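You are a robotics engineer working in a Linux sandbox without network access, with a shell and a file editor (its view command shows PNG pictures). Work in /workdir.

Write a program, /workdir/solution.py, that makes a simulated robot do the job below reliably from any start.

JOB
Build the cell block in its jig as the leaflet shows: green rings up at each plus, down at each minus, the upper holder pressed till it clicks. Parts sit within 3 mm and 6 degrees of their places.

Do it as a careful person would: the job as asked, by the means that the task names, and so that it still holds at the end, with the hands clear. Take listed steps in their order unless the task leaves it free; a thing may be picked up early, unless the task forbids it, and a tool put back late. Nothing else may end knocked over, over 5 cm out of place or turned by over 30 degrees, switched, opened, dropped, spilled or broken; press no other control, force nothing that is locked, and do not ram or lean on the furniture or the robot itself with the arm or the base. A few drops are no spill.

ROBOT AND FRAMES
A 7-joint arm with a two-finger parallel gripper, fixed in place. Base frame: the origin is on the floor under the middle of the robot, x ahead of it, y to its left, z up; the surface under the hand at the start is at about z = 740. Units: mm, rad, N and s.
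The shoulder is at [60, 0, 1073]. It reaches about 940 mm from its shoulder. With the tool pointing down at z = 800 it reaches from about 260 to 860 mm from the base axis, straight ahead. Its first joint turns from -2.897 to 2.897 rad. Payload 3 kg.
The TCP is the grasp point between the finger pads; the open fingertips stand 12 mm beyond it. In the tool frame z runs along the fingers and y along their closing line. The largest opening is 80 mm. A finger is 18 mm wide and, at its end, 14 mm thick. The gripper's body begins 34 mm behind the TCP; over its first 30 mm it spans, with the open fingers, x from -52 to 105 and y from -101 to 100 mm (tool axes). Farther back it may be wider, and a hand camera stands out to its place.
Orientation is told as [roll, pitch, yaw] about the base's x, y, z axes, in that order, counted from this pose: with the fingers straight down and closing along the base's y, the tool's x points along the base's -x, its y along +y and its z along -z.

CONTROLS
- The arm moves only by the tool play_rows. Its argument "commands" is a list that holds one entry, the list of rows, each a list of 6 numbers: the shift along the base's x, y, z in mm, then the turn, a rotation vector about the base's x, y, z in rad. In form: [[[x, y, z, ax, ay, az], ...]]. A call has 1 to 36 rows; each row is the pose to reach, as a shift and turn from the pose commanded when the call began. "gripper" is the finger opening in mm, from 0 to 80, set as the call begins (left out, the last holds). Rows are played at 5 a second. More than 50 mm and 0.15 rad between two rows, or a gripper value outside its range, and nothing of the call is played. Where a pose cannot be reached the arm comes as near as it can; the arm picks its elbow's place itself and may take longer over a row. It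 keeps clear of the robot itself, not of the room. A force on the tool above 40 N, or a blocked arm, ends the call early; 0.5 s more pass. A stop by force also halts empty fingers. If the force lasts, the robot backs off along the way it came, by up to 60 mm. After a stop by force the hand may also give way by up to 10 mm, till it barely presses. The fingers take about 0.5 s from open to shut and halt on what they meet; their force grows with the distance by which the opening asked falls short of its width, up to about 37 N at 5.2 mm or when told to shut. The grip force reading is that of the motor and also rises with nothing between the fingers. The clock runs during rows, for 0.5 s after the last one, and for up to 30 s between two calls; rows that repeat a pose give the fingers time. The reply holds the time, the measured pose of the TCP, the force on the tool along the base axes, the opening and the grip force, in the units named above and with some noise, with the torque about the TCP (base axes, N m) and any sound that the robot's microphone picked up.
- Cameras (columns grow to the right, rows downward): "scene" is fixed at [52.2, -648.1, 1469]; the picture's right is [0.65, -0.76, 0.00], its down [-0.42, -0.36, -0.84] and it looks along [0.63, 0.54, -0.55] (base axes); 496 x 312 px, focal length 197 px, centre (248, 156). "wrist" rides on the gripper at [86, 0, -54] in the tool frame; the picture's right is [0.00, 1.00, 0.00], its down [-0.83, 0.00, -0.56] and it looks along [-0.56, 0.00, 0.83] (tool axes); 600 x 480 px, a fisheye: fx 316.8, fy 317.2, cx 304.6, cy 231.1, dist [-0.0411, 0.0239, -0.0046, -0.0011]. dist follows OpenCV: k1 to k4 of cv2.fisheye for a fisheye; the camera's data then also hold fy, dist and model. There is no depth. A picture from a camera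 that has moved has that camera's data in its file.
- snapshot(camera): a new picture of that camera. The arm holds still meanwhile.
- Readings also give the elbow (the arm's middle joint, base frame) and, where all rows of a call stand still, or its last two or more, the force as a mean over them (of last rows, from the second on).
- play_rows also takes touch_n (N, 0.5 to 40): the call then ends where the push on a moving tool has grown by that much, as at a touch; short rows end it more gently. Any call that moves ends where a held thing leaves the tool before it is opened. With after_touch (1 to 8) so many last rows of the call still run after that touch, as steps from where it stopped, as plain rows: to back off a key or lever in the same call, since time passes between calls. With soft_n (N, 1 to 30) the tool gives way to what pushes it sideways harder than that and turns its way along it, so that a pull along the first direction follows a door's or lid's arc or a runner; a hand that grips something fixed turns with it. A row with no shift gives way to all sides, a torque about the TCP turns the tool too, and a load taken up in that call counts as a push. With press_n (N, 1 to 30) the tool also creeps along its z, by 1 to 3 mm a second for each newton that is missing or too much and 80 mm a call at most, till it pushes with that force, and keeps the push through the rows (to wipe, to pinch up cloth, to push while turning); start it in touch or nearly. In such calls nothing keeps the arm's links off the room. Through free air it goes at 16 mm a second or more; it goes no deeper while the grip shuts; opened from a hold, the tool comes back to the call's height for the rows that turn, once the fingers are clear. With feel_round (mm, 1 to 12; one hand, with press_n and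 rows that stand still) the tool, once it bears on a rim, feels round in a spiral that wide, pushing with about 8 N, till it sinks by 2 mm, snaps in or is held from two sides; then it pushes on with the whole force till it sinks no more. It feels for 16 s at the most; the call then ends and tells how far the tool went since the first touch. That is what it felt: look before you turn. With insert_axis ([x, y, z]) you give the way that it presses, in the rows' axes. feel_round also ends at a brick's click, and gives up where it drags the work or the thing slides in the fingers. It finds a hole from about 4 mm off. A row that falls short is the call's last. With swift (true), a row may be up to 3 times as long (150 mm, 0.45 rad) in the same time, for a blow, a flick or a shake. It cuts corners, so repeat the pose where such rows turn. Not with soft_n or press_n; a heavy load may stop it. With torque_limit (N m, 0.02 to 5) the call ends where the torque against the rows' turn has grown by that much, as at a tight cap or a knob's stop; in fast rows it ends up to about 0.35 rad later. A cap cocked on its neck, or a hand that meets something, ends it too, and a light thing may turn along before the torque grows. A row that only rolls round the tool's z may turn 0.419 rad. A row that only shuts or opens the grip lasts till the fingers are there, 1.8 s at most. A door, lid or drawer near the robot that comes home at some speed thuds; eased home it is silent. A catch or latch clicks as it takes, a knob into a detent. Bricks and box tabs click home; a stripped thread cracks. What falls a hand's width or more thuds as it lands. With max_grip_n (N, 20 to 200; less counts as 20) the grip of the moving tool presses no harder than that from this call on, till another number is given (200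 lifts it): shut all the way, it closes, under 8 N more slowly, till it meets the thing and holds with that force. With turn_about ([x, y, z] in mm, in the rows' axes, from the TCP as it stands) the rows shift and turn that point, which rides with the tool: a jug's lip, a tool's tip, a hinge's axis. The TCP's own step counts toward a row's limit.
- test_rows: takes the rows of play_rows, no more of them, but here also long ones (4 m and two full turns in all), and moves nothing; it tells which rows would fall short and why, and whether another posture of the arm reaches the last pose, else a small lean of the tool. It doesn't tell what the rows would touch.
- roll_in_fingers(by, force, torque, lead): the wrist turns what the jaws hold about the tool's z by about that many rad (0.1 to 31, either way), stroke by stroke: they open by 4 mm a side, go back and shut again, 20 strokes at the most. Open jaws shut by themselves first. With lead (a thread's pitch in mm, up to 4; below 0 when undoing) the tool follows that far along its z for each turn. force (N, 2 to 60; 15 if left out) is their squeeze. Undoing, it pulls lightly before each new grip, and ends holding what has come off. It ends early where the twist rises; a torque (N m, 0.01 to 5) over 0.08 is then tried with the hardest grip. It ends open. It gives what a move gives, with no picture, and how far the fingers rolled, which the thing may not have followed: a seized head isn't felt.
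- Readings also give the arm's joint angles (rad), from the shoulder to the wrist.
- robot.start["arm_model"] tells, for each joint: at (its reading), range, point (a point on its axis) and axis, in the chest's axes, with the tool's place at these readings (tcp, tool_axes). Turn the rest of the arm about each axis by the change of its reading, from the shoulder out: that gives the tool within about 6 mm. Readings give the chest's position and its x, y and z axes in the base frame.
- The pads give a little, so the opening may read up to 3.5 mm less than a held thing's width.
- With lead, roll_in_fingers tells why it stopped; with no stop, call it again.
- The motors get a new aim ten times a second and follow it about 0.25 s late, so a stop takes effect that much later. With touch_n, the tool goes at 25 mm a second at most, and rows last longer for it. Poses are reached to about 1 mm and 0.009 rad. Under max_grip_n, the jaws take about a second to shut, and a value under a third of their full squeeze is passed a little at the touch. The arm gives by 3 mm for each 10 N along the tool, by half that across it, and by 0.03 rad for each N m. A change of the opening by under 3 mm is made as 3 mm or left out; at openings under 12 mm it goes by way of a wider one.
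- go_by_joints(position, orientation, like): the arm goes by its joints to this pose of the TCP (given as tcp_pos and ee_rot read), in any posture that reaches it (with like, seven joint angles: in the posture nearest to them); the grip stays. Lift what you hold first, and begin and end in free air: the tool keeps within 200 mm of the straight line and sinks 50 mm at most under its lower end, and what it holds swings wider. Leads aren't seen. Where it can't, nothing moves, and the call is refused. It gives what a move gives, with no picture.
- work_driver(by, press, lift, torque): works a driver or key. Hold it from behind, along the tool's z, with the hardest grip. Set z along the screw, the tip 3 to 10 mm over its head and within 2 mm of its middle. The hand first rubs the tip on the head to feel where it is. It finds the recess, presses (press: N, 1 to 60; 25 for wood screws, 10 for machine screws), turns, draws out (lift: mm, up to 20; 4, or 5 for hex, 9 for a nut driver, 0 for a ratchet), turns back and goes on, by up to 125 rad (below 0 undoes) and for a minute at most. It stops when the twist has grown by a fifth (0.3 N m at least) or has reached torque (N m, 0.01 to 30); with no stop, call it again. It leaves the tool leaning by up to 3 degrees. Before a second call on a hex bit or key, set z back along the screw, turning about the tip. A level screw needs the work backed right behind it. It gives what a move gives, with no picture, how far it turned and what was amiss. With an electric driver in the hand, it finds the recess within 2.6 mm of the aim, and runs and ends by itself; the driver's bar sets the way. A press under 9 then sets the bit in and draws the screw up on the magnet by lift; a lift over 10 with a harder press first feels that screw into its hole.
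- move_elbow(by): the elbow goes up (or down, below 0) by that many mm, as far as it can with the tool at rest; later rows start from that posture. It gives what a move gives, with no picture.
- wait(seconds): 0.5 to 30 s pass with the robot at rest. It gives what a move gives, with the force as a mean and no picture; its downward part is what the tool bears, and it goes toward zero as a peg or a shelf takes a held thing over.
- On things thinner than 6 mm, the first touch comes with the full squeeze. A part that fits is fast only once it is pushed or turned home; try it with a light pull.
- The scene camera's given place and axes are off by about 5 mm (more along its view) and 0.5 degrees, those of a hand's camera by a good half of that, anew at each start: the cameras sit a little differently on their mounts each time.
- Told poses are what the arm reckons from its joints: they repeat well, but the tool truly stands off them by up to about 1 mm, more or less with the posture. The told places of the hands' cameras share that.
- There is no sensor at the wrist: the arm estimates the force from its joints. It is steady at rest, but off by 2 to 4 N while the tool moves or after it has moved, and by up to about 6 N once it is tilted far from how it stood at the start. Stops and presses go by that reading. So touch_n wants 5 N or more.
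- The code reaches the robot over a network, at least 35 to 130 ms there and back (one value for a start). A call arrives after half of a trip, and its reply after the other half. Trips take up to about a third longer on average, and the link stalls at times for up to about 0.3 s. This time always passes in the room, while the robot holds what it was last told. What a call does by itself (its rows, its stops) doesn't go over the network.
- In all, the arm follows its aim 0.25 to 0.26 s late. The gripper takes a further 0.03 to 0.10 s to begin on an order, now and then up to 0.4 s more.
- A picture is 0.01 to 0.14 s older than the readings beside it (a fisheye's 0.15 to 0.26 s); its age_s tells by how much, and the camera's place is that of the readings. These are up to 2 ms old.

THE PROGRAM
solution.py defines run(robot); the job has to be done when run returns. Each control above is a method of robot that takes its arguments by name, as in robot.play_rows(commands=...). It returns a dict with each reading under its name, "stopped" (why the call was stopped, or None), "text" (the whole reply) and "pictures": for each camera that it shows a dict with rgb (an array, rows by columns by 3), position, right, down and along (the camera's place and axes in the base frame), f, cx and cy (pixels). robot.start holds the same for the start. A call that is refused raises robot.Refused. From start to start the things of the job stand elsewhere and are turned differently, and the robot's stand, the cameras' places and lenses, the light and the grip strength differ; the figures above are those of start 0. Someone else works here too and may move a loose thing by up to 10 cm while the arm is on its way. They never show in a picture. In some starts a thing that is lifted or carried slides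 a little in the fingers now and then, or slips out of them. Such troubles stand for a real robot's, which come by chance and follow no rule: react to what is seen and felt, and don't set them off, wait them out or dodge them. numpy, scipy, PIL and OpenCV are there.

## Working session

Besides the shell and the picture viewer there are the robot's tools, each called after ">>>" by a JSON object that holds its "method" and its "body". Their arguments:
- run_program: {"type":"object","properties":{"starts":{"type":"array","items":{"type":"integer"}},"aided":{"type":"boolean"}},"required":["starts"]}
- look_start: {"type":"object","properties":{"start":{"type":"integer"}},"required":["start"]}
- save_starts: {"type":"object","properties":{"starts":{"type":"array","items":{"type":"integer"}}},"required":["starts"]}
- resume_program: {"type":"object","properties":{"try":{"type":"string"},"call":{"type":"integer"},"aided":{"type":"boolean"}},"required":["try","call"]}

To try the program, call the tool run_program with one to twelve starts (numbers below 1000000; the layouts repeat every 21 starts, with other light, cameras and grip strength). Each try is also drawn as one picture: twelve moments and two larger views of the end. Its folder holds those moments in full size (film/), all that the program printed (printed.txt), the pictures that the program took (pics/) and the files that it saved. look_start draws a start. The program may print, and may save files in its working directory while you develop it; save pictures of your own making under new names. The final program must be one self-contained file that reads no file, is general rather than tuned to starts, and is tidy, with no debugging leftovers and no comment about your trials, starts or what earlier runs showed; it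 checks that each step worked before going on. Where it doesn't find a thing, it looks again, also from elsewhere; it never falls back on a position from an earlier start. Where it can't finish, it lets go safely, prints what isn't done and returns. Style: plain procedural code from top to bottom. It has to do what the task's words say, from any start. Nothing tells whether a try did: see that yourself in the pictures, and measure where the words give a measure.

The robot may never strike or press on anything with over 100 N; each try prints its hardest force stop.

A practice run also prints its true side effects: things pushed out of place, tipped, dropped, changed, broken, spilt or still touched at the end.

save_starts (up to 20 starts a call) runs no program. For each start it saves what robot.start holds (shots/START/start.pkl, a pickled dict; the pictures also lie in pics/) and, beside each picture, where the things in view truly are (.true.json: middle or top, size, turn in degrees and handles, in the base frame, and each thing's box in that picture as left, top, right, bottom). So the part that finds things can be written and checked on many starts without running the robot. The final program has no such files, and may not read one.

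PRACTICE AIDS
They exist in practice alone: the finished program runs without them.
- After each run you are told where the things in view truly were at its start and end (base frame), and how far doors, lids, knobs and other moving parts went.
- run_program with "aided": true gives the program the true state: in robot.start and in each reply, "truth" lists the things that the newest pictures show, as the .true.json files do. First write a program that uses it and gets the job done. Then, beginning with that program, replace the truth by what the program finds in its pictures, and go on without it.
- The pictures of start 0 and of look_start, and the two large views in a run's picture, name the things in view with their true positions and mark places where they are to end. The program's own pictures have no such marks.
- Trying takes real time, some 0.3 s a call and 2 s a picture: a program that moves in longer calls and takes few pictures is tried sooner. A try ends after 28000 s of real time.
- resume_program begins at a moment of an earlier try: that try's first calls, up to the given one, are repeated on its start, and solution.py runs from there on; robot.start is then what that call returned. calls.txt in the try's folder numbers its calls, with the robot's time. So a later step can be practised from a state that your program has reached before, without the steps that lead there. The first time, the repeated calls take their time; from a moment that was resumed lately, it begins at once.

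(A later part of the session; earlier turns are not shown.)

View /workdir/dev/a.png

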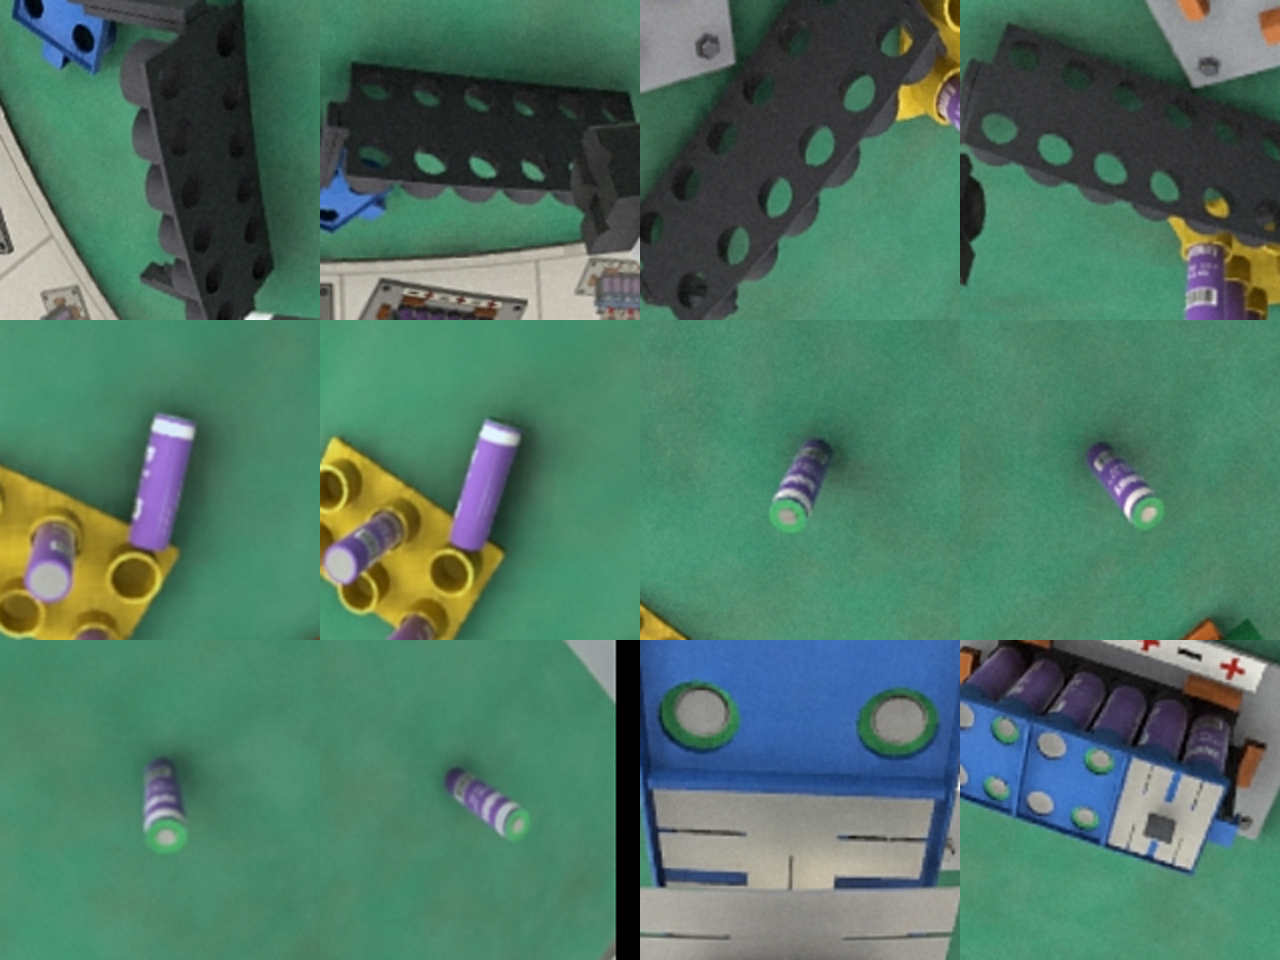

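```bash
cd /workdir && wc -l src/*.py && cat src/a_head.py src/b_pics.py src/c_models.py
```

```text
   94 src/a_head.py
   91 src/b_pics.py
   72 src/c_models.py
  201 src/d_fit.py
  134 src/e_arm.py
  167 src/f_find.py
  140 src/g_plan.py
  322 src/h_hand.py
  232 src/i_job.py
 1453 total
"""Build a 2 x 6 cell block in its jig, guided by the hand camera.

Lengths are in mm. A pose is a 4 x 4 matrix in the base frame.
"""
from itertools import product

import cv2
import numpy as np
from scipy.ndimage import gaussian_filter1d, maximum_filter, uniform_filter1d
from scipy.spatial.transform import Rotation

TABLE = 740.0
SHOULDER = np.array([60.0, 0.0, 1073.0])
FINGERS_DOWN = np.diag([-1.0, 1.0, -1.0])

# What the program knows: the robot, its last reading, the pose last commanded,
# the correction of the camera's mount, and the things on the bench.
S = {}


class Trouble(Exception):
    """A step did not work."""


# ---------------------------------------------------------------- poses

def pose(position=(0, 0, 0), rotation=np.eye(3)):
    T = np.eye(4)
    T[:3, :3], T[:3, 3] = rotation, position
    return T


def turn(axis, degrees):
    return Rotation.from_euler(axis, degrees, degrees=True).as_matrix()


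def flat(x, y, z, yaw=0.0):
    return pose((x, y, z), turn('z', yaw))


def nudge(step):
    """The pose of a shift (mm) and a rotation vector (degrees)."""
    return pose(step[:3], Rotation.from_rotvec(np.radians(step[3:])).as_matrix())


def as_step(T):
    return np.r_[T[:3, 3], np.degrees(Rotation.from_matrix(T[:3, :3]).as_rotvec())]


def inv(T):
    return np.linalg.inv(T)


def move(T, points):
    return np.asarray(points, float) @ T[:3, :3].T + T[:3, 3]


def raised(T, height):
    return pose((0, 0, height)) @ T


def turned(T, rotation, point):
    """T, turned about a point."""
    return pose(point, rotation) @ pose(-point) @ T


def levelled(T, height):
    return flat(T[0, 3], T[1, 3], height, yaw_of(T))


def yaw_of(T):
    return np.degrees(np.arctan2(T[1, 0], T[0, 0]))


def wrap(degrees, period=360):
    return (degrees + period / 2) % period - period / 2


def bearing(point):
    return np.degrees(np.arctan2(point[1] - SHOULDER[1], point[0] - SHOULDER[0]))


def radius(point):
    return np.hypot(point[0] - SHOULDER[0], point[1] - SHOULDER[1])


def polar(distance, azimuth, z):
    a = np.radians(azimuth)
    return np.array([SHOULDER[0] + distance * np.cos(a), SHOULDER[1] + distance * np.sin(a), z])


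def unit(v):
    return v / (np.linalg.norm(v, axis=-1, keepdims=True) + 1e-12)


# ---------------------------------------------------------------- pictures

# Colour classes, one bit each, so that they can be joined with |.
MAT, PURPLE, BLUE, ORANGE, YELLOW, RED, BLACK, GREY, RING, PCB, HIDDEN = (1 << i for i in range(11))
MAT_RGB = np.array([74.0, 140.0, 109.0])


def balance(rgb):
    """Scale the colours so that the bench mat looks the same in any light."""
    r, g, b = rgb[::4, ::4].reshape(-1, 3).T + 1.0
    mat = (g > 50) & (abs(r / g - 0.53) < 0.16) & (abs(b / g - 0.78) < 0.16)
    if mat.sum() > 400:
        S['gain'] = MAT_RGB / np.median(np.c_[r, g, b][mat], axis=0)
    return (rgb * S.get('gain', 1.0)).astype(np.float32)


def classify(rgb):
    h, s, v = cv2.split(cv2.cvtColor(cv2.GaussianBlur(rgb, (0, 0), 0.6), cv2.COLOR_RGB2HSV))
    rules = [((v < 85) & (s * v < 18), BLACK),
             (s < 0.2, GREY),
             ((h > 243) & (h < 320), PURPLE),
             ((h > 195) & (h <= 243), BLUE),
             ((h >= 320) | (h < 10), RED),
             (h < 36, ORANGE),
             (h < 75, YELLOW),
             ((s > 0.42) & (h < 145) & (v > 140), RING),
             ((s > 0.6) & (h < 152), PCB)]
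    return np.select(*zip(*rules), MAT).astype(np.uint16)


def camera_pose(picture):
    u, _, v = np.linalg.svd(np.array([picture[k] for k in ('right', 'down', 'along')], float).T)
    return pose(picture['position'], u @ v)


def project(points):
    """Pixels of points given in the fisheye camera's frame."""
    focal, middle, k = S['lens']
    r = np.hypot(points[..., 0], points[..., 1]) + 1e-9
    a = np.minimum(np.arctan2(r, points[..., 2]), 1.5)
    return middle + focal * points[..., :2] * (a * np.polyval(k, a * a) / r)[..., None]


def rays(pixels):
    """Directions, in the camera's frame, in which these pixels look."""
    focal, middle, k = S['lens']
    xy = (pixels - middle) / focal
    a = d = np.linalg.norm(xy, axis=-1, keepdims=True) + 1e-9
    for _ in range(6):
        a = d / np.polyval(k, a * a)
    return np.concatenate([xy * np.sin(a) / d, np.cos(a)], -1)


def learn_camera(picture, tool):
    """Note the lens, the camera's place on the tool, and where each pixel looks."""
    S['lens'] = (np.array([picture['f'], picture['fy']]), np.array([picture['cx'], picture['cy']]),
                 np.r_[picture['dist'][::-1], 1.0])
    S['mount'], S['mount error'] = inv(tool) @ camera_pose(picture), np.zeros(6)
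    rows, columns = picture['rgb'].shape[:2]
    S['rays'] = rays(np.dstack(np.meshgrid(np.arange(columns), np.arange(rows))).astype(float))


def make_view(picture, opening):
    """A picture with its colour classes; the hand and the dark corners count as hidden."""
    rgb = balance(picture['rgb'].astype(np.float32))
    label = classify(rgb)
    eye, d = S['mount'][:3, 3], S['rays'] @ S['mount'][:3, :3].T
    back = np.maximum(-d[..., 0], 1e-6)
    fingers = ((eye[2] + (eye[0] - 11) * d[..., 2] / back < 15)
               & ((eye[0] + 9) * abs(d[..., 1]) / back > opening / 2 - 3))
    label[fingers | (back > 2.6 * d[..., 2]) | (S['rays'][..., 2] < 0.5)] = HIDDEN
    label[[0, -1]] = label[:, [0, -1]] = HIDDEN
    return {'rgb': rgb, 'label': label, 'tool': camera_pose(picture) @ inv(S['mount'])}


def camera_of(view):
    return view['tool'] @ nudge(S['mount error']) @ S['mount']


def labels_at(view, pixels):
    rows, columns = view['label'].shape
    return view['label'][np.clip(np.rint(pixels[..., 1]).astype(int), 0, rows - 1),
                         np.clip(np.rint(pixels[..., 0]).astype(int), 0, columns - 1)]



def colour_share(views, points, colours):
    """The share of these points, as far as the views show them, that has one of the colours."""
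    label = np.concatenate([labels_at(view, project(move(inv(camera_of(view)), points))) for view in views])
    return ((label & colours) > 0).sum() / max(1, (label != HIDDEN).sum())

# ---------------------------------------------------------------- shapes of the things

def prism(colour, outline, z0, z1):
    """A convex upright solid: its bounding planes, and points along its edges."""
    a = np.array(outline, float)
    b = np.roll(a, -1, 0)
    sides = np.c_[unit(b - a)[:, ::-1] * (1, -1), np.zeros(len(a))]
    up = np.array([0, 0, 1.0])
    edges = []
    for i, side in enumerate(sides):
        for p, q, other in (((*a[i], z1), (*b[i], z1), up), ((*a[i], z0), (*b[i], z0), -up),
                            ((*a[i], z0), (*a[i], z1), sides[i - 1])):
            p, q = np.array(p), np.array(q)
            count = max(1, int(np.linalg.norm(q - p) / 4))
            edges += [(p + (q - p) * (k + 0.5) / count, unit(q - p), side, other) for k in range(count)]
    return {'colour': colour, 'outline': a, 'z': (z0, z1), 'edges': np.array(edges),
            'normals': np.vstack([sides, up, -up]), 'offsets': np.r_[(sides[:, :2] * a).sum(1), z1, -z0]}


def box(colour, x0, x1, y0, y1, z0, z1):
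    (x0, x1), (y0, y1) = sorted((x0, x1)), sorted((y0, y1))
    return prism(colour, [(x0, y0), (x1, y0), (x1, y1), (x0, y1)], z0, z1)


def rod(colour, x, y, r, z0, z1):
    a = np.arange(24) * np.pi / 12
    return prism(colour, np.c_[np.cos(a), np.sin(a)] * r * 1.005 + (x, y), z0, z1)


BOTH = (-1, 1)
COLUMNS = (np.arange(6) - 2.5) * 24.5
SOCKETS = [(u, v) for v in (17.5, -17.5) for u in COLUMNS]
POCKETS = (-49.0, 0.0, 49.0)
MARKS_AT = -52.0
PARTS = {'lower holder': 1, 'cell': 12, 'board': 1, 'upper holder': 1, 'plate': 3}
SLEEVE = PURPLE | BLUE | RED

# The block's frame has x along its rows and y away from the jig's strip of marks.
# A cell's z points to its plus end.
SHAPES = {
    'jig': [box(GREY, -115, 115, -61.5, 54.9, -8, 0)]
    + [box(ORANGE, s * 40.4, s * 72.5, t * 31.1, t * 40.4, 0, 7.3) for s in BOTH for t in BOTH]
    + [box(ORANGE, s * 84.3, s * 95.4, -14, 14, 0, 8) for s in BOTH],
    'lower holder': [box(BLACK, -73.7, 73.7, -29.9, 29.9, 0, 1.8)]
    + [rod(BLACK, u, v, 11.8, 1.8, 15.3) for u, v in SOCKETS]
    + [box(BLACK, s * 77.5, s * 82.4, -6.9, 6.9, 0, 72.2) for s in BOTH]
    + [box(BLACK, s * 73.7, s * 77.5, -6.9, 6.9, 0, 60.2) for s in BOTH],
    'upper holder': [box(BLUE, -73.5, 73.5, -29.6, 29.6, 9.4, 11.7), box(BLUE, -86.2, 86.2, -7, 7, 9.4, 11.7)]
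    + [box(BLUE, -73.5, 73.5, s * 28.7, s * 29.6, 11.7, 14.5) for s in BOTH]
    + [box(BLUE, s * 72.6, s * 73.5, -28.7, 28.7, 11.7, 14.5) for s in BOTH]
    + [box(BLUE, s * 84, s * 86.2, -7, 7, 1, 9.4) for s in BOTH]
    + [rod(BLUE, u, v, 12.1, 0, 9.4) for u, v in SOCKETS],
    'cell': [rod(SLEEVE, 0, 0, 10.25, -35, 25.3), rod(GREY, 0, 0, 10.3, 25.3, 32),
             rod(SLEEVE, 0, 0, 10.3, 32, 34.8), rod(GREY, 0, 0, 8.3, -35.2, -35),
             rod(RING, 0, 0, 9.9, 34.8, 34.9), rod(GREY, 0, 0, 5.1, 34.9, 35)],
    'board': [box(PCB | RING, -76.9, 76.9, -0.8, 0.8, 0, 65.8)]
    + [box(GREY, s * 33, s * 60, s * -3.5, s * -0.8, 18.2, 28.1) for s in BOTH]
    + [box(BLACK, s * -60, s * -44, s * -2.3, s * -0.8, 16.2, 32) for s in BOTH]
    + [box(BLACK, s * (x - 4.5), s * (x + 4.5), s * -2.3, s * -0.8, 18, 28)
       for s in BOTH for x in (-27.4, -14.4, -1.5, 11.5)],
    'stand': [box(ORANGE, -49.7, 49.7, -30, 30, 0, 6), box(ORANGE, -45.3, 45.3, -11.7, 11.7, 6, 18.5)],
    'plate': [box(GREY, -22.5, 22.5, -27, 27, 0, 0.4), box(GREY, -7, 7, -0.3, 0.3, 0.4, 20)],
    'caddy': [box(YELLOW, -66, 66, -43, 43, 0, 6)]
    + [rod(YELLOW, x, y, 14, 6, 24) for x in (-46, 0, 46) for y in (-23, 23)],
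    'leaflet': [box(GREY, -215, 215, 0, 40, 0, 300)],
}


def thing(kind, T):
    return {'kind': kind, 'pose': T}
```

```bash
cd /workdir && cat src/d_fit.py src/e_arm.py
```

```text
# ---------------------------------------------------------------- measuring poses

def first_hits(things, eye, directions):
    """Distance and colour of the first solid on each ray."""
    distance, colour = np.full(len(directions), np.inf), np.zeros(len(directions), int)
    for item in things:
        back = inv(item['pose'])
        o, d = move(back, eye), directions @ back[:3, :3].T
        for part in SHAPES[item['kind']]:
            along = d @ part['normals'].T + 1e-12
            t = (part['offsets'] - part['normals'] @ o) / along
            enter = np.where(along < 0, t, 0).max(1)
            hit = (enter < np.where(along > 0, t, np.inf).min(1)) & (enter < distance)
            distance[hit], colour[hit] = enter[hit], part['colour']
    return distance, colour


def outline(view, item, scene):
    """Points of a thing where its colour should meet another in this view, with the edge's normal."""
    parts = SHAPES[item['kind']]
    edges = np.vstack([part['edges'] for part in parts])
    colour = np.concatenate([np.full(len(part['edges']), part['colour']) for part in parts])
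    camera = camera_of(view)
    seen = inv(camera) @ item['pose']
    sight = inv(seen)[:3, 3] - edges[:, 0]
    keep = (sight * edges[:, 2]).sum(1) * (sight * edges[:, 3]).sum(1) < 0
    keep &= labels_at(view, project(move(seen, edges[:, 0]))) != HIDDEN
    if item['kind'] == 'jig':
        keep &= edges[:, 0, 2] > -1
    edges, colour, sight = edges[keep], colour[keep], sight[keep]
    points = edges[:, 0]
    pixels = project(move(seen, points))
    outward = np.cross(edges[:, 1], sight)
    outward *= np.sign((outward * (edges[:, 2] + edges[:, 3])).sum(1))[:, None]
    normals = unit(project(move(seen, points + 0.1 * edges[:, 1])) - pixels)[:, ::-1] * (1, -1)
    normals *= np.sign((normals * (project(move(seen, points + 0.1 * unit(outward))) - pixels)).sum(1))[:, None]
    probes = np.vstack([pixels + k * normals for k in (-1.5, 0.3, 2.5)])
    distance, met = first_hits(scene, camera[:3, 3], rays(probes) @ camera[:3, :3].T)
    distance, same = distance.reshape(3, -1), met.reshape(3, -1) == colour
    keep = same[0] & ~same[1:].any(0) & (distance[1] > np.linalg.norm(sight, axis=1) - 3)
    return points[keep], pixels[keep], normals[keep], colour[keep]


def find_edges(view, pixels, normals, colour, reach):
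    """How far out along each normal the colour really ends (pixels), and whether it does.

    Mere shading of the thing's own colour counts little.
    """
    s = np.arange(-reach - 3, reach + 3.01, 0.25)
    line = (pixels[:, None] + s[:, None] * normals[:, None]).astype(np.float32)
    beside = (normals[:, None, ::-1] * (1, -1)).astype(np.float32)
    rgb = sum(cv2.remap(view['rgb'], line + k * beside, None, cv2.INTER_CUBIC) for k in (-1, 0, 1)) / 3
    label = labels_at(view, line)
    inside = ((label & colour[:, None]) > 0).astype(float)
    own = unit((rgb * inside[..., None]).sum(1))[:, None] * np.where(colour == BLACK, 0, 0.85)[:, None, None]
    change = gaussian_filter1d(rgb, 2.5, axis=1, order=1) * 4
    slope = np.linalg.norm(change - unit(own) * (change * own).sum(2, keepdims=True), axis=2)
    inside = uniform_filter1d(inside, 7, axis=1)
    gate = np.clip(inside[:, 4:-20] - inside[:, 20:-4], 0, 1)
    peak = (slope[:, 12:-12] >= slope[:, 11:-13]) & (slope[:, 12:-12] >= slope[:, 13:-11])
    merit = peak * gate * np.sqrt(slope[:, 12:-12]) * np.exp(-0.5 * (s[12:-12] / reach) ** 2)
    i, k = np.arange(len(pixels)), merit.argmax(1)
    a, b, c = (slope[i, k + 12 + j] for j in (-1, 0, 1))
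    found = (merit[i, k] > 0) & (gate[i, k] > 0.4) & (b > 3) & (label[i, k + 24] != HIDDEN)
    return s[k + 12] + 0.125 * (a - c) / np.minimum(a - 2 * b + c, -1e-6), found


def fit(item, views, spread, others=(), reaches=(8, 5, 3, 2), pivot=np.eye(4), mount_spread=np.zeros(6), joined=()):
    """Fit a thing's outline to the views; returns its pose and the share of the outline that matches.

    The spreads say how far the pose (in the frame `pivot` of the thing) and the camera's mount may be off.
    The `joined` things move with it, and their outlines count too.
    """
    start, spreads = item['pose'] @ pivot, np.r_[spread, mount_spread]
    free, x, mount, share = np.flatnonzero(spreads), np.zeros(12), S['mount error'], 0.0
    group = [item, *joined]
    others = [other for other in others if not any(other is member for member in group)]
    offsets = [inv(item['pose']) @ member['pose'] for member in group]

    def placed(x):
        S['mount error'] = mount + x[6:]
        return start @ nudge(x[:6]) @ inv(pivot)

    for reach in reaches:
        matches, expected = [], 0
        moved = [thing(member['kind'], placed(x) @ offset) for member, offset in zip(group, offsets)]
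        for view, (member, offset) in product(views, zip(moved, offsets)):
            points, pixels, normals, colour = outline(view, member, moved + others)
            expected += len(points)
            if len(points):
                out, ok = find_edges(view, pixels, normals, colour, reach)
                matches.append((view, move(offset, points[ok]), (pixels + out[:, None] * normals)[ok], normals[ok]))
        count = sum(len(match[1]) for match in matches)
        if count < 8:
            return item['pose'], 0.0

        def errors(x):
            T = placed(x)
            return np.concatenate([((project(move(inv(camera_of(view)) @ T, points)) - pixels) * normals).sum(1)
                                   for view, points, pixels, normals in matches])

        for _ in range(5):
            e = errors(x)
            J = np.array([(errors(x + 0.01 * np.eye(12)[k]) - e) / 0.01 for k in free]).T
            w = min(1, 30 * len(views) / count) / 0.3 ** 2 / (1 + (e / (0.25 * reach)) ** 2)
            prior = 1 / spreads[free] ** 2
            x[free] -= np.linalg.solve(J.T @ (w[:, None] * J) + np.diag(prior), J.T @ (w * e) + prior * x[free])
        share = (abs(errors(x)) < 1.2).sum() / expected
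    return placed(x), share


# ---------------------------------------------------------------- searching

GRID = 2.0


def plan_view(views, middle, half, z):
    """The level z as the views agree on it: a function from colours to a map of their share."""
    x, y = np.meshgrid(*(m + np.arange(-half, half + 1, GRID) for m in middle[:2]))
    points = np.dstack([x, y, np.full_like(x, z)])
    shares = {}
    for view in views:
        camera = camera_of(view)
        down = (camera[2, 3] - z) / np.linalg.norm(points - camera[:3, 3], axis=2)
        near = down > 0.45
        label = labels_at(view, project(move(inv(camera), points[near])))
        for colour in np.unique(label[label != HIDDEN]):
            shares.setdefault(colour, np.zeros(x.shape, np.float32))[near] += (label == colour) * down[near] ** 3
    total = sum(shares.values()) + np.full(x.shape, 0.01, np.float32)
    return points, lambda colours: sum(share for colour, share in shares.items() if colour & colours) / total


def stencil(shapes, yaw, size):
    """A mask of these outlines, turned by yaw, with weights that add up to one."""
    mask = np.zeros((4 * size, 4 * size), np.uint8)
    for shape, value in shapes:
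        corners = shape['outline'] @ turn('z', yaw)[:2, :2].T * 4 / GRID + 2 * size - 0.5
        cv2.fillConvexPoly(mask, np.rint(corners).astype(np.int32), value)
    mask = cv2.resize(mask.astype(np.float32), (size, size), interpolation=cv2.INTER_AREA)
    return mask / mask.sum()


def patch(colours, weight, shapes, holes=()):
    return colours, weight, [(shape, 1) for shape in shapes] + [(hole, 0) for hole in holes]


def slab(x, y):
    return box(0, -x, x, -y, y, 0, 1)


def disc(r, x=0.0, y=0.0):
    return rod(0, x, y, r, 0, 1)


def blot(colours, x, y):
    """A rectangle of a colour, with something else around it."""
    return [patch(colours, 1, [slab(x - 2, y - 2)]), patch(colours, -1, [slab(x + 10, y + 10)], [slab(x + 3, y + 3)])]


# How things look from above: the level to look at, the turns to try, and patches of colour.
PATTERNS = {
    'jig': (TABLE + 10, range(0, 360, 4),
            [patch(ORANGE, 0.5, SHAPES['jig'][1:]),
             patch(GREY | RED, 0.5, [box(0, -111, 111, -59, 52, 0, 1)], [slab(96, 41)]),
             patch(GREY | RED, -0.5, [box(0, -124, 124, -71, 64, 0, 1)], [box(0, -116, 116, -63, 56, 0, 1)]),
             patch(RED, 1, [box(0, -70, 70, MARKS_AT - 6, MARKS_AT + 6, 0, 1)])]),
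    'lower holder': (TABLE + 8, range(0, 180, 4), blot(BLACK, 76, 30)),
    'upper holder': (TABLE + 10, range(0, 180, 4), blot(BLUE, 76, 30)),
    'stand': (TABLE + 10, range(0, 180, 5), blot(ORANGE, 47, 22)),
    'plate': (TABLE, range(0, 180, 6), blot(GREY, 22.5, 27)),
    'caddy': (TABLE + 6, range(0, 180, 5), blot(YELLOW, 66, 43)),
    'leaflet': (TABLE, range(0, 360, 3),
                [patch(GREY, 1, [box(0, -205, 205, 4, 40, 0, 1)]),
                 patch(GREY, -1, [box(0, -205, 205, -16, -4, 0, 1)]),
                 patch(GREY, -0.5, [box(0, s * 222, s * 250, 0, 20, 0, 1) for s in BOTH])]),
    'plus end': (TABLE + 73, [0], [patch(RING, 1, [disc(9.5)], [disc(5.5)]), patch(GREY, 0.3, [disc(3.5)]),
                                   patch(RING, -1, [disc(17)], [disc(13)])]),
    'minus end': (TABLE + 73, [0], [patch(GREY, 0.8, [disc(7)]), patch(PURPLE, 0.5, [disc(11)], [disc(8.5)]),
                                    patch(GREY, -1, [disc(14)], [disc(11)])]),
    'lying board': (TABLE + 4, range(0, 180, 4), blot(PCB | RING, 77, 33)),
    'lying cell': (TABLE + 11, range(0, 180, 6), blot(PURPLE, 35, 10)),
}


def search(views, name, middle, half, least):
    """Places within `half` of `middle` that match a pattern, best first: (score, x, y, yaw)."""
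    z, yaws, patches = PATTERNS[name]
    extent = max(np.linalg.norm(shape['outline'], axis=1).max() for _, _, shapes in patches for shape, _ in shapes)
    size = 2 * int(extent / GRID) + 3
    points, share = plan_view(views, middle, half + extent, z)
    maps = [np.asarray(share(colours), np.float32) for colours, _, _ in patches]
    best, best_yaw = np.full(points.shape[:2], -1.0), np.zeros(points.shape[:2])
    for yaw in yaws:
        score = sum(weight * cv2.filter2D(image, -1, stencil(shapes, yaw, size))
                    for image, (_, weight, shapes) in zip(maps, patches))
        best_yaw[score > best], best = yaw, np.maximum(best, score)
    peaks = (best > least) & (best == maximum_filter(best, size // 2))
    peaks &= (abs(points[..., :2] - middle[:2]) <= half).all(2)
    return sorted(zip(best[peaks], points[peaks, 0], points[peaks, 1], best_yaw[peaks]), reverse=True)


# ---------------------------------------------------------------- the arm

CRUISE = 920.0


def tool_pose(position, yaw, lean=(0, 0)):
    """Fingers down, turned by yaw, then leant by a level rotation vector (degrees)."""
    return pose(position, nudge([0, 0, 0, *lean, 0])[:3, :3] @ turn('z', yaw) @ FINGERS_DOWN)


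def angles_of(T):
    """The yaw and lean of a tool pose; the yaw is counted the way the wrist can turn."""
    axis = np.cross((0, 0, -1), T[:3, 2])
    lean = unit(axis)[:2] * np.degrees(np.arctan2(np.linalg.norm(axis), -T[2, 2]))
    yaw = yaw_of(nudge([0, 0, 0, *-lean, 0])[:3, :3] @ T[:3, :3] @ FINGERS_DOWN)
    middle = bearing(T[:3, 3]) + 45
    return np.r_[middle + wrap(yaw - middle), lean]


def reach_left(T):
    """How far the wrist is from the limits of its reach. Near the robot, the tool cannot lean far outward."""
    z = T[:3, 2]
    wrist = T[:3, 3] - 207 * z - SHOULDER
    along, outward = wrist @ z, np.degrees(np.arctan2(z[:2] @ unit(wrist[:2]), -z[2]))
    return min(719 - np.hypot(along, np.linalg.norm(wrist - along * z) - 88),
               np.linalg.norm(wrist[:2]) - max(220, 7 * outward + 95))


def note(reply):
    S['reading'] = reply
    S['heard'] |= set(str(reply.get('heard')).replace(',', ' ').split())
    S['tool'] = pose(reply['tcp_pos'], Rotation.from_euler('xyz', reply['ee_rot']).as_matrix() @ FINGERS_DOWN)


def leg(a, b, pace):
    """Poses along a straight way from a to b, with a soft start and end; pace is in mm per row."""
    qa, qb = np.r_[a[:3, 3], angles_of(a)], np.r_[b[:3, 3], angles_of(b)]
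    change = qb - qa
    count = int(max(np.linalg.norm(change[:3]) / pace, (abs(change[3]) + np.linalg.norm(change[4:])) / 6) + 1)
    t = np.arange(1, count + 1) / count
    t = t - 0.35 * np.sin(2 * np.pi * t) / (2 * np.pi)
    return [tool_pose(q[:3], q[3], q[4:]) for q in qa + t[:, None] * change]


def follow(path, **options):
    """Play these tool poses; returns why the arm stopped early, if it did."""
    while path:
        rows = []
        for T in path[:36]:
            rotation = Rotation.from_matrix(T[:3, :3] @ S['aim'][:3, :3].T).as_rotvec()
            if np.linalg.norm(rotation) > 2.8:
                break
            rows.append([float(x) for x in np.r_[T[:3, 3] - S['aim'][:3, 3], rotation]])
        note(S['robot'].play_rows(commands=[rows], **options))
        S['aim'], path = path[len(rows) - 1], path[len(rows):]
        stopped = S['reading']['stopped'] or ('out of reach' if 'out of reach' in S['reading']['text'] else None)
        if stopped:
            S['aim'] = S['tool']
            if 'left the tool' in stopped and S['held'] is not None:
                item, S['held'] = S['held'], None
                raise Trouble(f"the {item['kind']} slipped out of the fingers")
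            return stopped
    return None


def glide(*targets, pace=34, **options):
    """Go through free air by way of these poses, and come to rest."""
    path = [S['aim']]
    for T in targets:
        path += leg(path[-1], T, pace)
    stopped = follow(path[1:] + [path[-1]] * 2, **options)
    if stopped:
        raise Trouble(f'the arm stopped: {stopped}')


def aloft(T):
    """The pose above T, drawn in from the back of the bench, where the hand can turn and cruise."""
    p = T[:3, 3]
    return pose(polar(min(radius(p), 680), bearing(p), max(p[2], CRUISE)), T[:3, :3])


def above(T):
    return raised(T, max(0, CRUISE - T[2, 3]))


def travel(T, **options):
    """Go up, across and down to T."""
    here = S['aim']
    if np.linalg.norm(as_step(inv(here) @ T)[3:]) < 25 and min(here[2, 3], T[2, 3]) >= CRUISE:
        glide(T, **options)
    else:
        glide(above(here), aloft(here), aloft(T), above(T), T, **options)


def settle(T, within=0.25):
    """Correct the arm's small errors until the measured pose is T."""
    for _ in range(4):
        error = as_step(inv(S['tool']) @ T)
        if np.linalg.norm(error[:2]) < within and abs(error[2]) < 2 * within and abs(error[3:]).max() < within:
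            break
        glide(S['aim'] @ nudge(0.7 * error))
    S['aim'] = T


def fingers(opening, **options):
    """Set the fingers, and return the opening at which they come to rest."""
    follow([S['aim']] * 4, gripper=float(opening), **options)
    return S['reading']['opening']


def look():
    return make_view(S['robot'].snapshot(camera='wrist')['pictures']['wrist'], S['reading']['opening'])


def look_from(T, **options):
    travel(T, **options)
    return look()


def facing(target, yaw, distance, slant=0.0, lean=(0, 0)):
    """The tool pose whose camera is `distance` from the target, which it sees `slant` off the fingers' line."""
    T = tool_pose((0, 0, 0), yaw, lean)
    sight = np.array([-np.sin(np.radians(slant)), 0, np.cos(np.radians(slant))])
    return pose(target - T[:3, :3] @ (S['mount'][:3, 3] + distance * sight), T[:3, :3])


def within_reach(T):
    """T, drawn toward the middle of the bench as far as the arm needs."""
    for _ in range(40):
        if reach_left(T) < 8:
            p = T[:3, 3]
            T = pose(polar(radius(p) + 10 * np.sign(600 - radius(p)), bearing(p), p[2]), T[:3, :3])
    return T
```

```bash
cd /workdir && cat src/f_find.py src/g_plan.py
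```

```text
# ---------------------------------------------------------------- finding the things

def find_jig(view):
    views = [view]
    start = bearing(S['tool'][:3, 3])
    for azimuth in (0, -35, 35, None):
        for _, x, y, yaw in search(views, 'jig', polar(450, start / 2, 0), 550, 0.55):
            T, share = fit(thing('jig', flat(x, y, TABLE + 8.2, yaw)), views[-1:], [8, 8, 0, 0, 0, 4])
            if share > 0.35:
                return thing('jig', T)
        if azimuth is not None:
            views.append(look_from(tool_pose(polar(480, azimuth, 1040), azimuth)))
    raise Trouble('the jig was not found')


def camera_shift(views):
    """How far the camera is off its told place, as the black tips of the open fingers show it."""
    black = np.mean([classify(view['rgb']) == BLACK for view in views], 0) > 0.7
    _, blobs = cv2.connectedComponents(black.astype(np.uint8))
    across, offsets = np.zeros((3, 3)), np.zeros(3)
    for side in BOTH:
        tip = np.array([3.0, side * 43.32, 0.85])
        u, v = project(move(inv(S['mount']), tip)).astype(int)
        sight = S['mount'][:3, :3] @ unit(S['rays'][blobs == np.median(blobs[v - 9:v + 10, u - 9:u + 10])].mean(0))
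        across += np.eye(3) - np.outer(sight, sight)
        offsets += (np.eye(3) - np.outer(sight, sight)) @ (tip - S['mount'][:3, 3])
    return np.linalg.solve(across, offsets)


def calibrate(jig):
    """Look at the jig from several sides, and solve for its pose and the camera's true mount."""
    middle, ahead = jig['pose'][:3, 3], yaw_of(jig['pose']) + 90
    views = [look_from(facing(middle, ahead + yaw, distance, slant))
             for yaw, distance, slant in ((-80, 270, 22), (0, 330, 30), (0, 250, 0), (90, 270, 22), (170, 270, 15))]
    S['mount error'] = np.r_[camera_shift(views), 0, 0, 0]
    jig['pose'], share = fit(jig, views, [8, 8, 0.2, 0.15, 0.15, 3], reaches=(8, 5, 3, 2, 2),
                             mount_spread=[0.1, 0.05, 0.1, 0.7, 0.7, 0.7])
    if share < 0.5:
        raise Trouble('the jig could not be measured')
    return views


def read_marks(jig, views):
    """The sign of each column: 1 where the jig's strip has a red plus, else -1."""
    cross = np.array([(0, 0, 0), (3, 0, 0), (-3, 0, 0), (0, 3, 0), (0, -3, 0)])
    shares = [colour_share(views, move(jig['pose'], cross + (u, MARKS_AT, 0)), RED) for u in COLUMNS]
    debug('marks', np.array(shares))
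    return [1 if share > max(shares) / 2 else -1 for share in shares]


def survey(jig):
    """Pictures of the whole bench, from other places each time."""
    S['surveys'] += 1
    inner, aside = ((470, 0), (410, 8), (440, -8))[S['surveys'] % 3]
    stops = [(inner, a) for a in (40, 11, -18, -47)] + [(720, a) for a in (-50, -29, -8, 13, 34)]
    views = []
    for distance, azimuth in stops:
        azimuth += bearing(jig['pose'][:3, 3]) + aside
        glide(tool_pose(polar(distance, azimuth, 1020), azimuth))
        views.append(look())
    return views


def known(kind, placed=None):
    return [item for item in S['things'] if item['kind'] == kind and placed in (None, 'placed' in item)]


def nearby(item, distance=170):
    """The other things that may hide this one."""
    return [other for other in S['things'] if other is not item and other['kind'] != 'leaflet'
            and np.linalg.norm(other['pose'][:2, 3] - item['pose'][:2, 3]) < distance]


def best_views(views, point, count=3):
    """The views that show a point from nearest by."""
    showing = [view for view in views if labels_at(view, project(move(inv(camera_of(view)), point))) != HIDDEN]
    return sorted(showing, key=lambda view: np.linalg.norm(camera_of(view)[:3, 3] - point))[:count]


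def end_up(item):
    """1 for a thing the right way up, -1 for one upside down, 0 for one on its side."""
    return int(round(item['pose'][2, 2] / 1.4))


def refit(item, views, shift=4.0, rise=0.6, reaches=(8, 5, 3, 2), joined=(), may_turn=True, may_tilt=False):
    """Fit a thing that rests on something: it is free to shift and turn, but as a rule hardly to rise, nor to tilt."""
    spin = 0 if not may_turn or (item['kind'] == 'cell' and end_up(item)) else shift
    return fit(item, views, [shift, shift, rise, 6 * may_tilt, 6 * may_tilt, spin], nearby(item), reaches,
               pose(rotation=item['pose'][:3, :3].T), joined=joined)


def refit_loose(item, views):
    """Fit a loose thing. If it fits poorly as it is, it may have come to lie on something else."""
    T, share = refit(item, views)
    if share < 0.65 and not (item['kind'] in ('cell', 'board', 'stand') and end_up(item)):
        propped, better = max((refit(thing(item['kind'], raised(item['pose'], height)), views, 5.0, 5.0,
                                     (12, 8, 5, 3, 2), may_tilt=True) for height in (0, 10, 22)),
                              key=lambda result: result[1])
        if better > max(0.5, share + 0.15) and move(propped, cloud(item['kind']))[:, 2].min() > TABLE - 3:
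            debug('propped', item['kind'], desc(propped), share, better)
            return propped, better
    return T, share


def guesses(pattern, x, y, yaw):
    """The kind of thing and the poses that a match of a pattern stands for."""
    if pattern.endswith('end'):
        in_caddy = any((abs(move(inv(caddy['pose']), (x, y, TABLE))) < (66, 43, 9)).all() for caddy in known('caddy'))
        return 'cell', [pose((x, y, TABLE + 35 + 6 * in_caddy), turn('x', 0 if pattern == 'plus end' else 180))]
    if pattern == 'lying cell':
        return 'cell', [flat(x, y, TABLE + 10.5, yaw + a) @ pose(rotation=turn('y', 90)) for a in (0, 180)]
    if pattern == 'lying board':
        return 'board', [flat(x, y, TABLE + 3, yaw + a) @ pose((0, 33, 0), turn('x', 90)) for a in (0, 180)]
    if pattern == 'stand':
        return 'board', [flat(x, y, TABLE + 7.5, yaw) @ pose((u, v, 0)) for u in (0, -20, 20) for v in (-17, 0, 17)]
    return pattern, [flat(x, y, TABLE, yaw)]


def add_things(pattern, views, wanted, least, least_share=0.4):
    """Add up to `wanted` things that match a pattern and whose outline confirms it."""
    jig = S['jig']['pose']
    if wanted <= 0:
        return
    for _, x, y, yaw in search(views, pattern, polar(600, bearing(jig[:3, 3]) - 8, 0), 640, least)[:wanted + 8]:
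        u, v, _ = move(inv(jig), (x, y, 0))
        if wanted <= 0 or radius((x, y)) > 1000 or (abs(u) < 80 and abs(v) < 32):
            continue
        kind, poses = guesses(pattern, x, y, yaw)
        showing = best_views(views, poses[0][:3, 3])
        T, share = max((refit_loose(thing(kind, T), showing) for T in poses), key=lambda result: result[1])
        if share > least_share and all(np.linalg.norm(T[:2, 3] - other['pose'][:2, 3]) > 15 for other in known(kind)):
            S['things'].append(thing(kind, T))
            wanted -= 1


def take_stock():
    """Survey the bench and list anew all that is not yet built in."""
    jig = S['jig']
    views = S['survey'] = survey(jig)
    S['things'] = [item for item in S['things'] if 'placed' in item]
    S['things'] += [thing('leaflet', flat(x, y, TABLE, yaw) @ pose(rotation=turn('x', -30))) for _, x, y, yaw
                    in search(views, 'leaflet', polar(850, bearing(jig['pose'][:3, 3]) - 5, 0), 200, 0.6)[:1]]
    add_things('caddy', views, 2, 0.4)
    for pattern, least in (('plus end', 0.42), ('minus end', 0.6), ('lying cell', 0.25)):
        add_things(pattern, views, PARTS['cell'] - len(known('cell')), least)
    for kind in ('lower holder', 'upper holder', 'plate'):
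        add_things(kind, views, PARTS[kind] - len(known(kind)), 0.4)
    # In its stand the board shows little of itself; unless it lies somewhere, a faint match will do.
    for pattern, least_share in (('stand', 0.45), ('lying board', 0.4), ('stand', 0.2)):
        add_things(pattern, views, 1 - len(known('board')), 0.3, least_share)
    for board in filter(end_up, known('board', placed=False)):
        S['stand'] = thing('stand', raised(board['pose'], -7.5))
    S['things'] += [S['stand']] if 'stand' in S else []


def free_spot(without):
    """A place on the bare mat, in easy reach and far from the other things."""
    middle = bearing(S['jig']['pose'][:3, 3])
    around = np.array([(x, y, 0) for x in range(-100, 101, 25) for y in range(-100, 101, 25)])

    def merit(spot):
        room = np.linalg.norm(obstacles(spot, without)[:, :2] - spot[:2], axis=1).min(initial=170)
        bare = colour_share(best_views(S['survey'], spot, 1) or S['survey'], spot + around, MAT)
        return room + 200 * bare - abs(radius(spot) - 560) / 5 - abs(bearing(spot) - middle) / 2

    return max((polar(r, middle + a, TABLE) for r in range(440, 681, 40) for a in range(-42, 43, 6)), key=merit)

# ---------------------------------------------------------------- choosing a grasp

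def cloud(kind):
    """Points that fill a thing's shape."""
    clouds = S.setdefault('clouds', {})
    if kind not in clouds:
        points = []
        for part in SHAPES[kind]:
            low, high = np.r_[part['outline'].min(0), part['z'][0]], np.r_[part['outline'].max(0), part['z'][1]]
            axes = [np.linspace(a, b, int((b - a) / 9) + 2) for a, b in zip(low, high)]
            grid = np.stack(np.meshgrid(*axes), -1).reshape(-1, 3)
            edges = part['edges'][:, 0]
            points += [grid[(grid @ part['normals'].T <= part['offsets'] + 0.01).all(1)],
                       edges[(edges[:, 2] > high[2] - 0.01) | (np.arange(len(edges)) % 5 == 0)]]
        clouds[kind] = np.vstack(points)
    return clouds[kind]


def obstacles(middle, *without):
    points = np.vstack([move(item['pose'], cloud(item['kind'])) for item in S['things']
                        if not any(item is other for other in without)])
    return points[np.linalg.norm(points[:, :2] - middle[:2], axis=1) < 330]


def clearance(T, opening, points):
    """The least distance of fingers, hand, camera and wrist from these points and from the bench."""
    y = opening / 2
    boxes = np.array([[(-9, y, -3), (9, y + 14, 12)], [(-10, y, -34), (10, y + 22, -3)],
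                      [(-52, -101, -260), (52, 101, -34)], [(52, -35, -120), (105, 35, -34)]], float)
    wrist = 88 * unit(move(inv(T), SHOULDER) * (1, 1, 0)) - (0, 0, 207)
    lowest = T[2, 3] + np.minimum(boxes[:, 0] * T[2, :3], boxes[:, 1] * T[2, :3]).sum(1).min()
    p = move(inv(T), points[points[:, 2] > lowest - 12])
    gaps = [np.linalg.norm(p - wrist, axis=1).min(initial=82) - 70]
    p[:, 1] = abs(p[:, 1])
    gaps += [np.linalg.norm(np.maximum(np.maximum(low - p, p - high), 0), axis=1).min(initial=12) for low, high in boxes]
    return min(*gaps, 4 * (lowest - TABLE))


def grasp(item, point, yaw, tilt, width, room=12, cost=0.0, drop=0.0, roll=0.0, twist=0.0):
    """A way to hold a thing: the tool at a point, tilted about the fingers' closing line.

    `drop` is how far over its seat the thing has to be let go. With `roll` or `twist` the fingers
    stand askew to the thing, and swing it round by that much as they close.
    """
    T = tool_pose(point, yaw) @ pose(rotation=turn('y', tilt))
    return {'grip': inv(T) @ item['pose'], 'width': width, 'drop': drop,
            'opening': min(80, width + room + (abs(roll) + abs(twist)) / 2),
            'skew': turn('ZXZ', [yaw + twist, roll, -yaw]),
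            'cost': cost + abs(tilt) / 2 + abs(twist) + 2 * abs(roll)}


def tool_on(item, hold):
    """Where the tool has to be for this grasp."""
    T = item['pose'] @ inv(hold['grip'])
    return turned(T, hold['skew'], T[:3, 3])


def either_way(largest, steps=(0, 7, 14, 22, 30, 37, 43, 50)):
    return sorted({side * angle for angle in steps for side in BOTH if angle <= largest})


def cell_grasps(cell, roughly):
    middle, axis = cell['pose'][:3, 3], cell['pose'][:3, 2]
    if end_up(cell):
        top, yaws = middle + 35 * end_up(cell) * axis, range(0, 360, 15)
        return ([grasp(cell, top - (0, 0, depth), yaw, tilt, 21, cost=8 - depth, roll=roll)
                 for depth in (8, 0) for yaw in yaws for tilt in either_way(50 if roughly else 30)
                 for roll in either_way(24 * roughly, (0, 12, 24))]
                + [grasp(cell, top + (0, 0, 3.5), yaw, 0, 21, cost=25, drop=8.5) for yaw in yaws if not roughly])
    along = np.degrees(np.arctan2(axis[1], axis[0]))
    across = [grasp(cell, middle + x * axis + (0, 0, 6 + abs(tilt) / 30 + high), along + a, tilt, 21,
                    cost=abs(x) / 10 + 3 * high, twist=twist)
              for x in (0, 30, -30) for a in (0, 180) for tilt in either_way(43) for high in (0, 3.5)
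              for twist in either_way(30, (0, 15, 30))]
    return across + [grasp(cell, middle + (0, 0, 6 + abs(tilt) / 30), along + a, tilt, 70, cost=15)
                     for a in (90, 270) for tilt in either_way(43)]


def grasps(item, roughly=False):
    """Ways to hold a thing for building it in or, `roughly`, just for bringing it nearer."""
    kind, standing = item['kind'], end_up(item)
    if kind == 'cell':
        return cell_grasps(item, roughly)
    # The grips are worked out on a level copy at the origin; they hold for the thing however it lies.
    copy = thing(kind, pose(rotation=turn('x', 0 if standing else 90)))
    if kind == 'lower holder':
        return [grasp(copy, (x, 0, 74.5 + abs(tilt) / 12), yaw, tilt, 4.6, 18)
                for x in (80, -80) for yaw in (90, 270) for tilt in either_way(43 if roughly else 14)]
    if kind == 'upper holder':
        return [grasp(copy, (x, 0, 14.5 + abs(tilt) / 15), yaw, tilt, 59.5, cost=abs(x) / 3)
                for x in either_way(49 * roughly, (0, 24.5, 49)) for yaw in (0, 180)
                for tilt in either_way(37 if roughly else 22)]
    if kind == 'plate':
        return [grasp(copy, (0, 0, 15 + abs(tilt) / 12), yaw, tilt, 14 if yaw % 180 else 0.6, 16, yaw % 180 / 6,
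                      twist=twist)
                for yaw in range(0, 360, 90 if roughly else 180) for tilt in either_way(43 if roughly else 30)
                for twist in either_way(30 * (roughly and yaw % 180 == 0), (0, 15, 30))]
    if not standing:
        return [grasp(copy, (x, -33, high + min(3, abs(tilt) / 6)), yaw, tilt, 65.8, 14,
                      abs(x) / 4 + abs(tilt) + 2 * high, twist=twist)
                for x in either_way(60, (0, 20, 40, 60)) for yaw in (0, 180) for tilt in either_way(37)
                for twist in either_way(12, (0, 12)) for high in (11, 13)]
    if not roughly:
        return [grasp(copy, (0, 0, 67), yaw, 0, 1.6, 18, drop=16) for yaw in (0, 180)]
    return [grasp(copy, (x, 0, 66 + abs(tilt) / 12), yaw, tilt, 1.6, 18, abs(x) / 6 + 2 * abs(twist), twist=twist)
            for x in either_way(70, (0, 25, 50, 70)) for yaw in (0, 180) for tilt in either_way(50)
            for twist in either_way(25, (0, 7, 14, 20, 25))]


def rating(T, opening, points):
    """What it costs to put the hand at T; infinite where it cannot go."""
    wrist = angles_of(T)[0] - bearing(T[:3, 3])
    if T[2, 2] > -0.6 or abs(wrist - 45) > 150 or min(reach_left(T), reach_left(above(T))) < 8:
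        return np.inf
    gap = clearance(T, opening, points)
    return np.inf if gap < 1.2 else 40 / gap + abs(wrist - 30) / 60


def best_seat(hold, seats, points):
    """Of the poses that a held thing may end in, the one that suits the hand best: (cost, pose)."""
    return min(((rating(raised(seat, hold['drop'] + 1.5) @ inv(hold['grip']), hold['width'] + 6, points), seat)
                for seat in seats), key=lambda option: option[0])


def choose_grasp(item, seats, options, ignoring=()):
    """The best grasp that serves both for picking a thing up and for setting it on one of the seats."""
    here, there = obstacles(item['pose'][:3, 3], item, *ignoring), obstacles(seats[0][:3, 3], item)
    own = move(item['pose'], cloud(item['kind']))
    best, choice = np.inf, None
    for hold in sorted(options, key=lambda hold: hold['cost']):
        if hold['cost'] + 6 > best:
            break
        cost = hold['cost'] + rating(tool_on(item, hold), hold['opening'], here)
        if cost + 3 < best and clearance(tool_on(item, hold), hold['opening'], own) > 1.2:
            cost += best_seat(hold, seats, there)[0]
            if cost < best:
                best, choice = cost, hold
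    return choice
```

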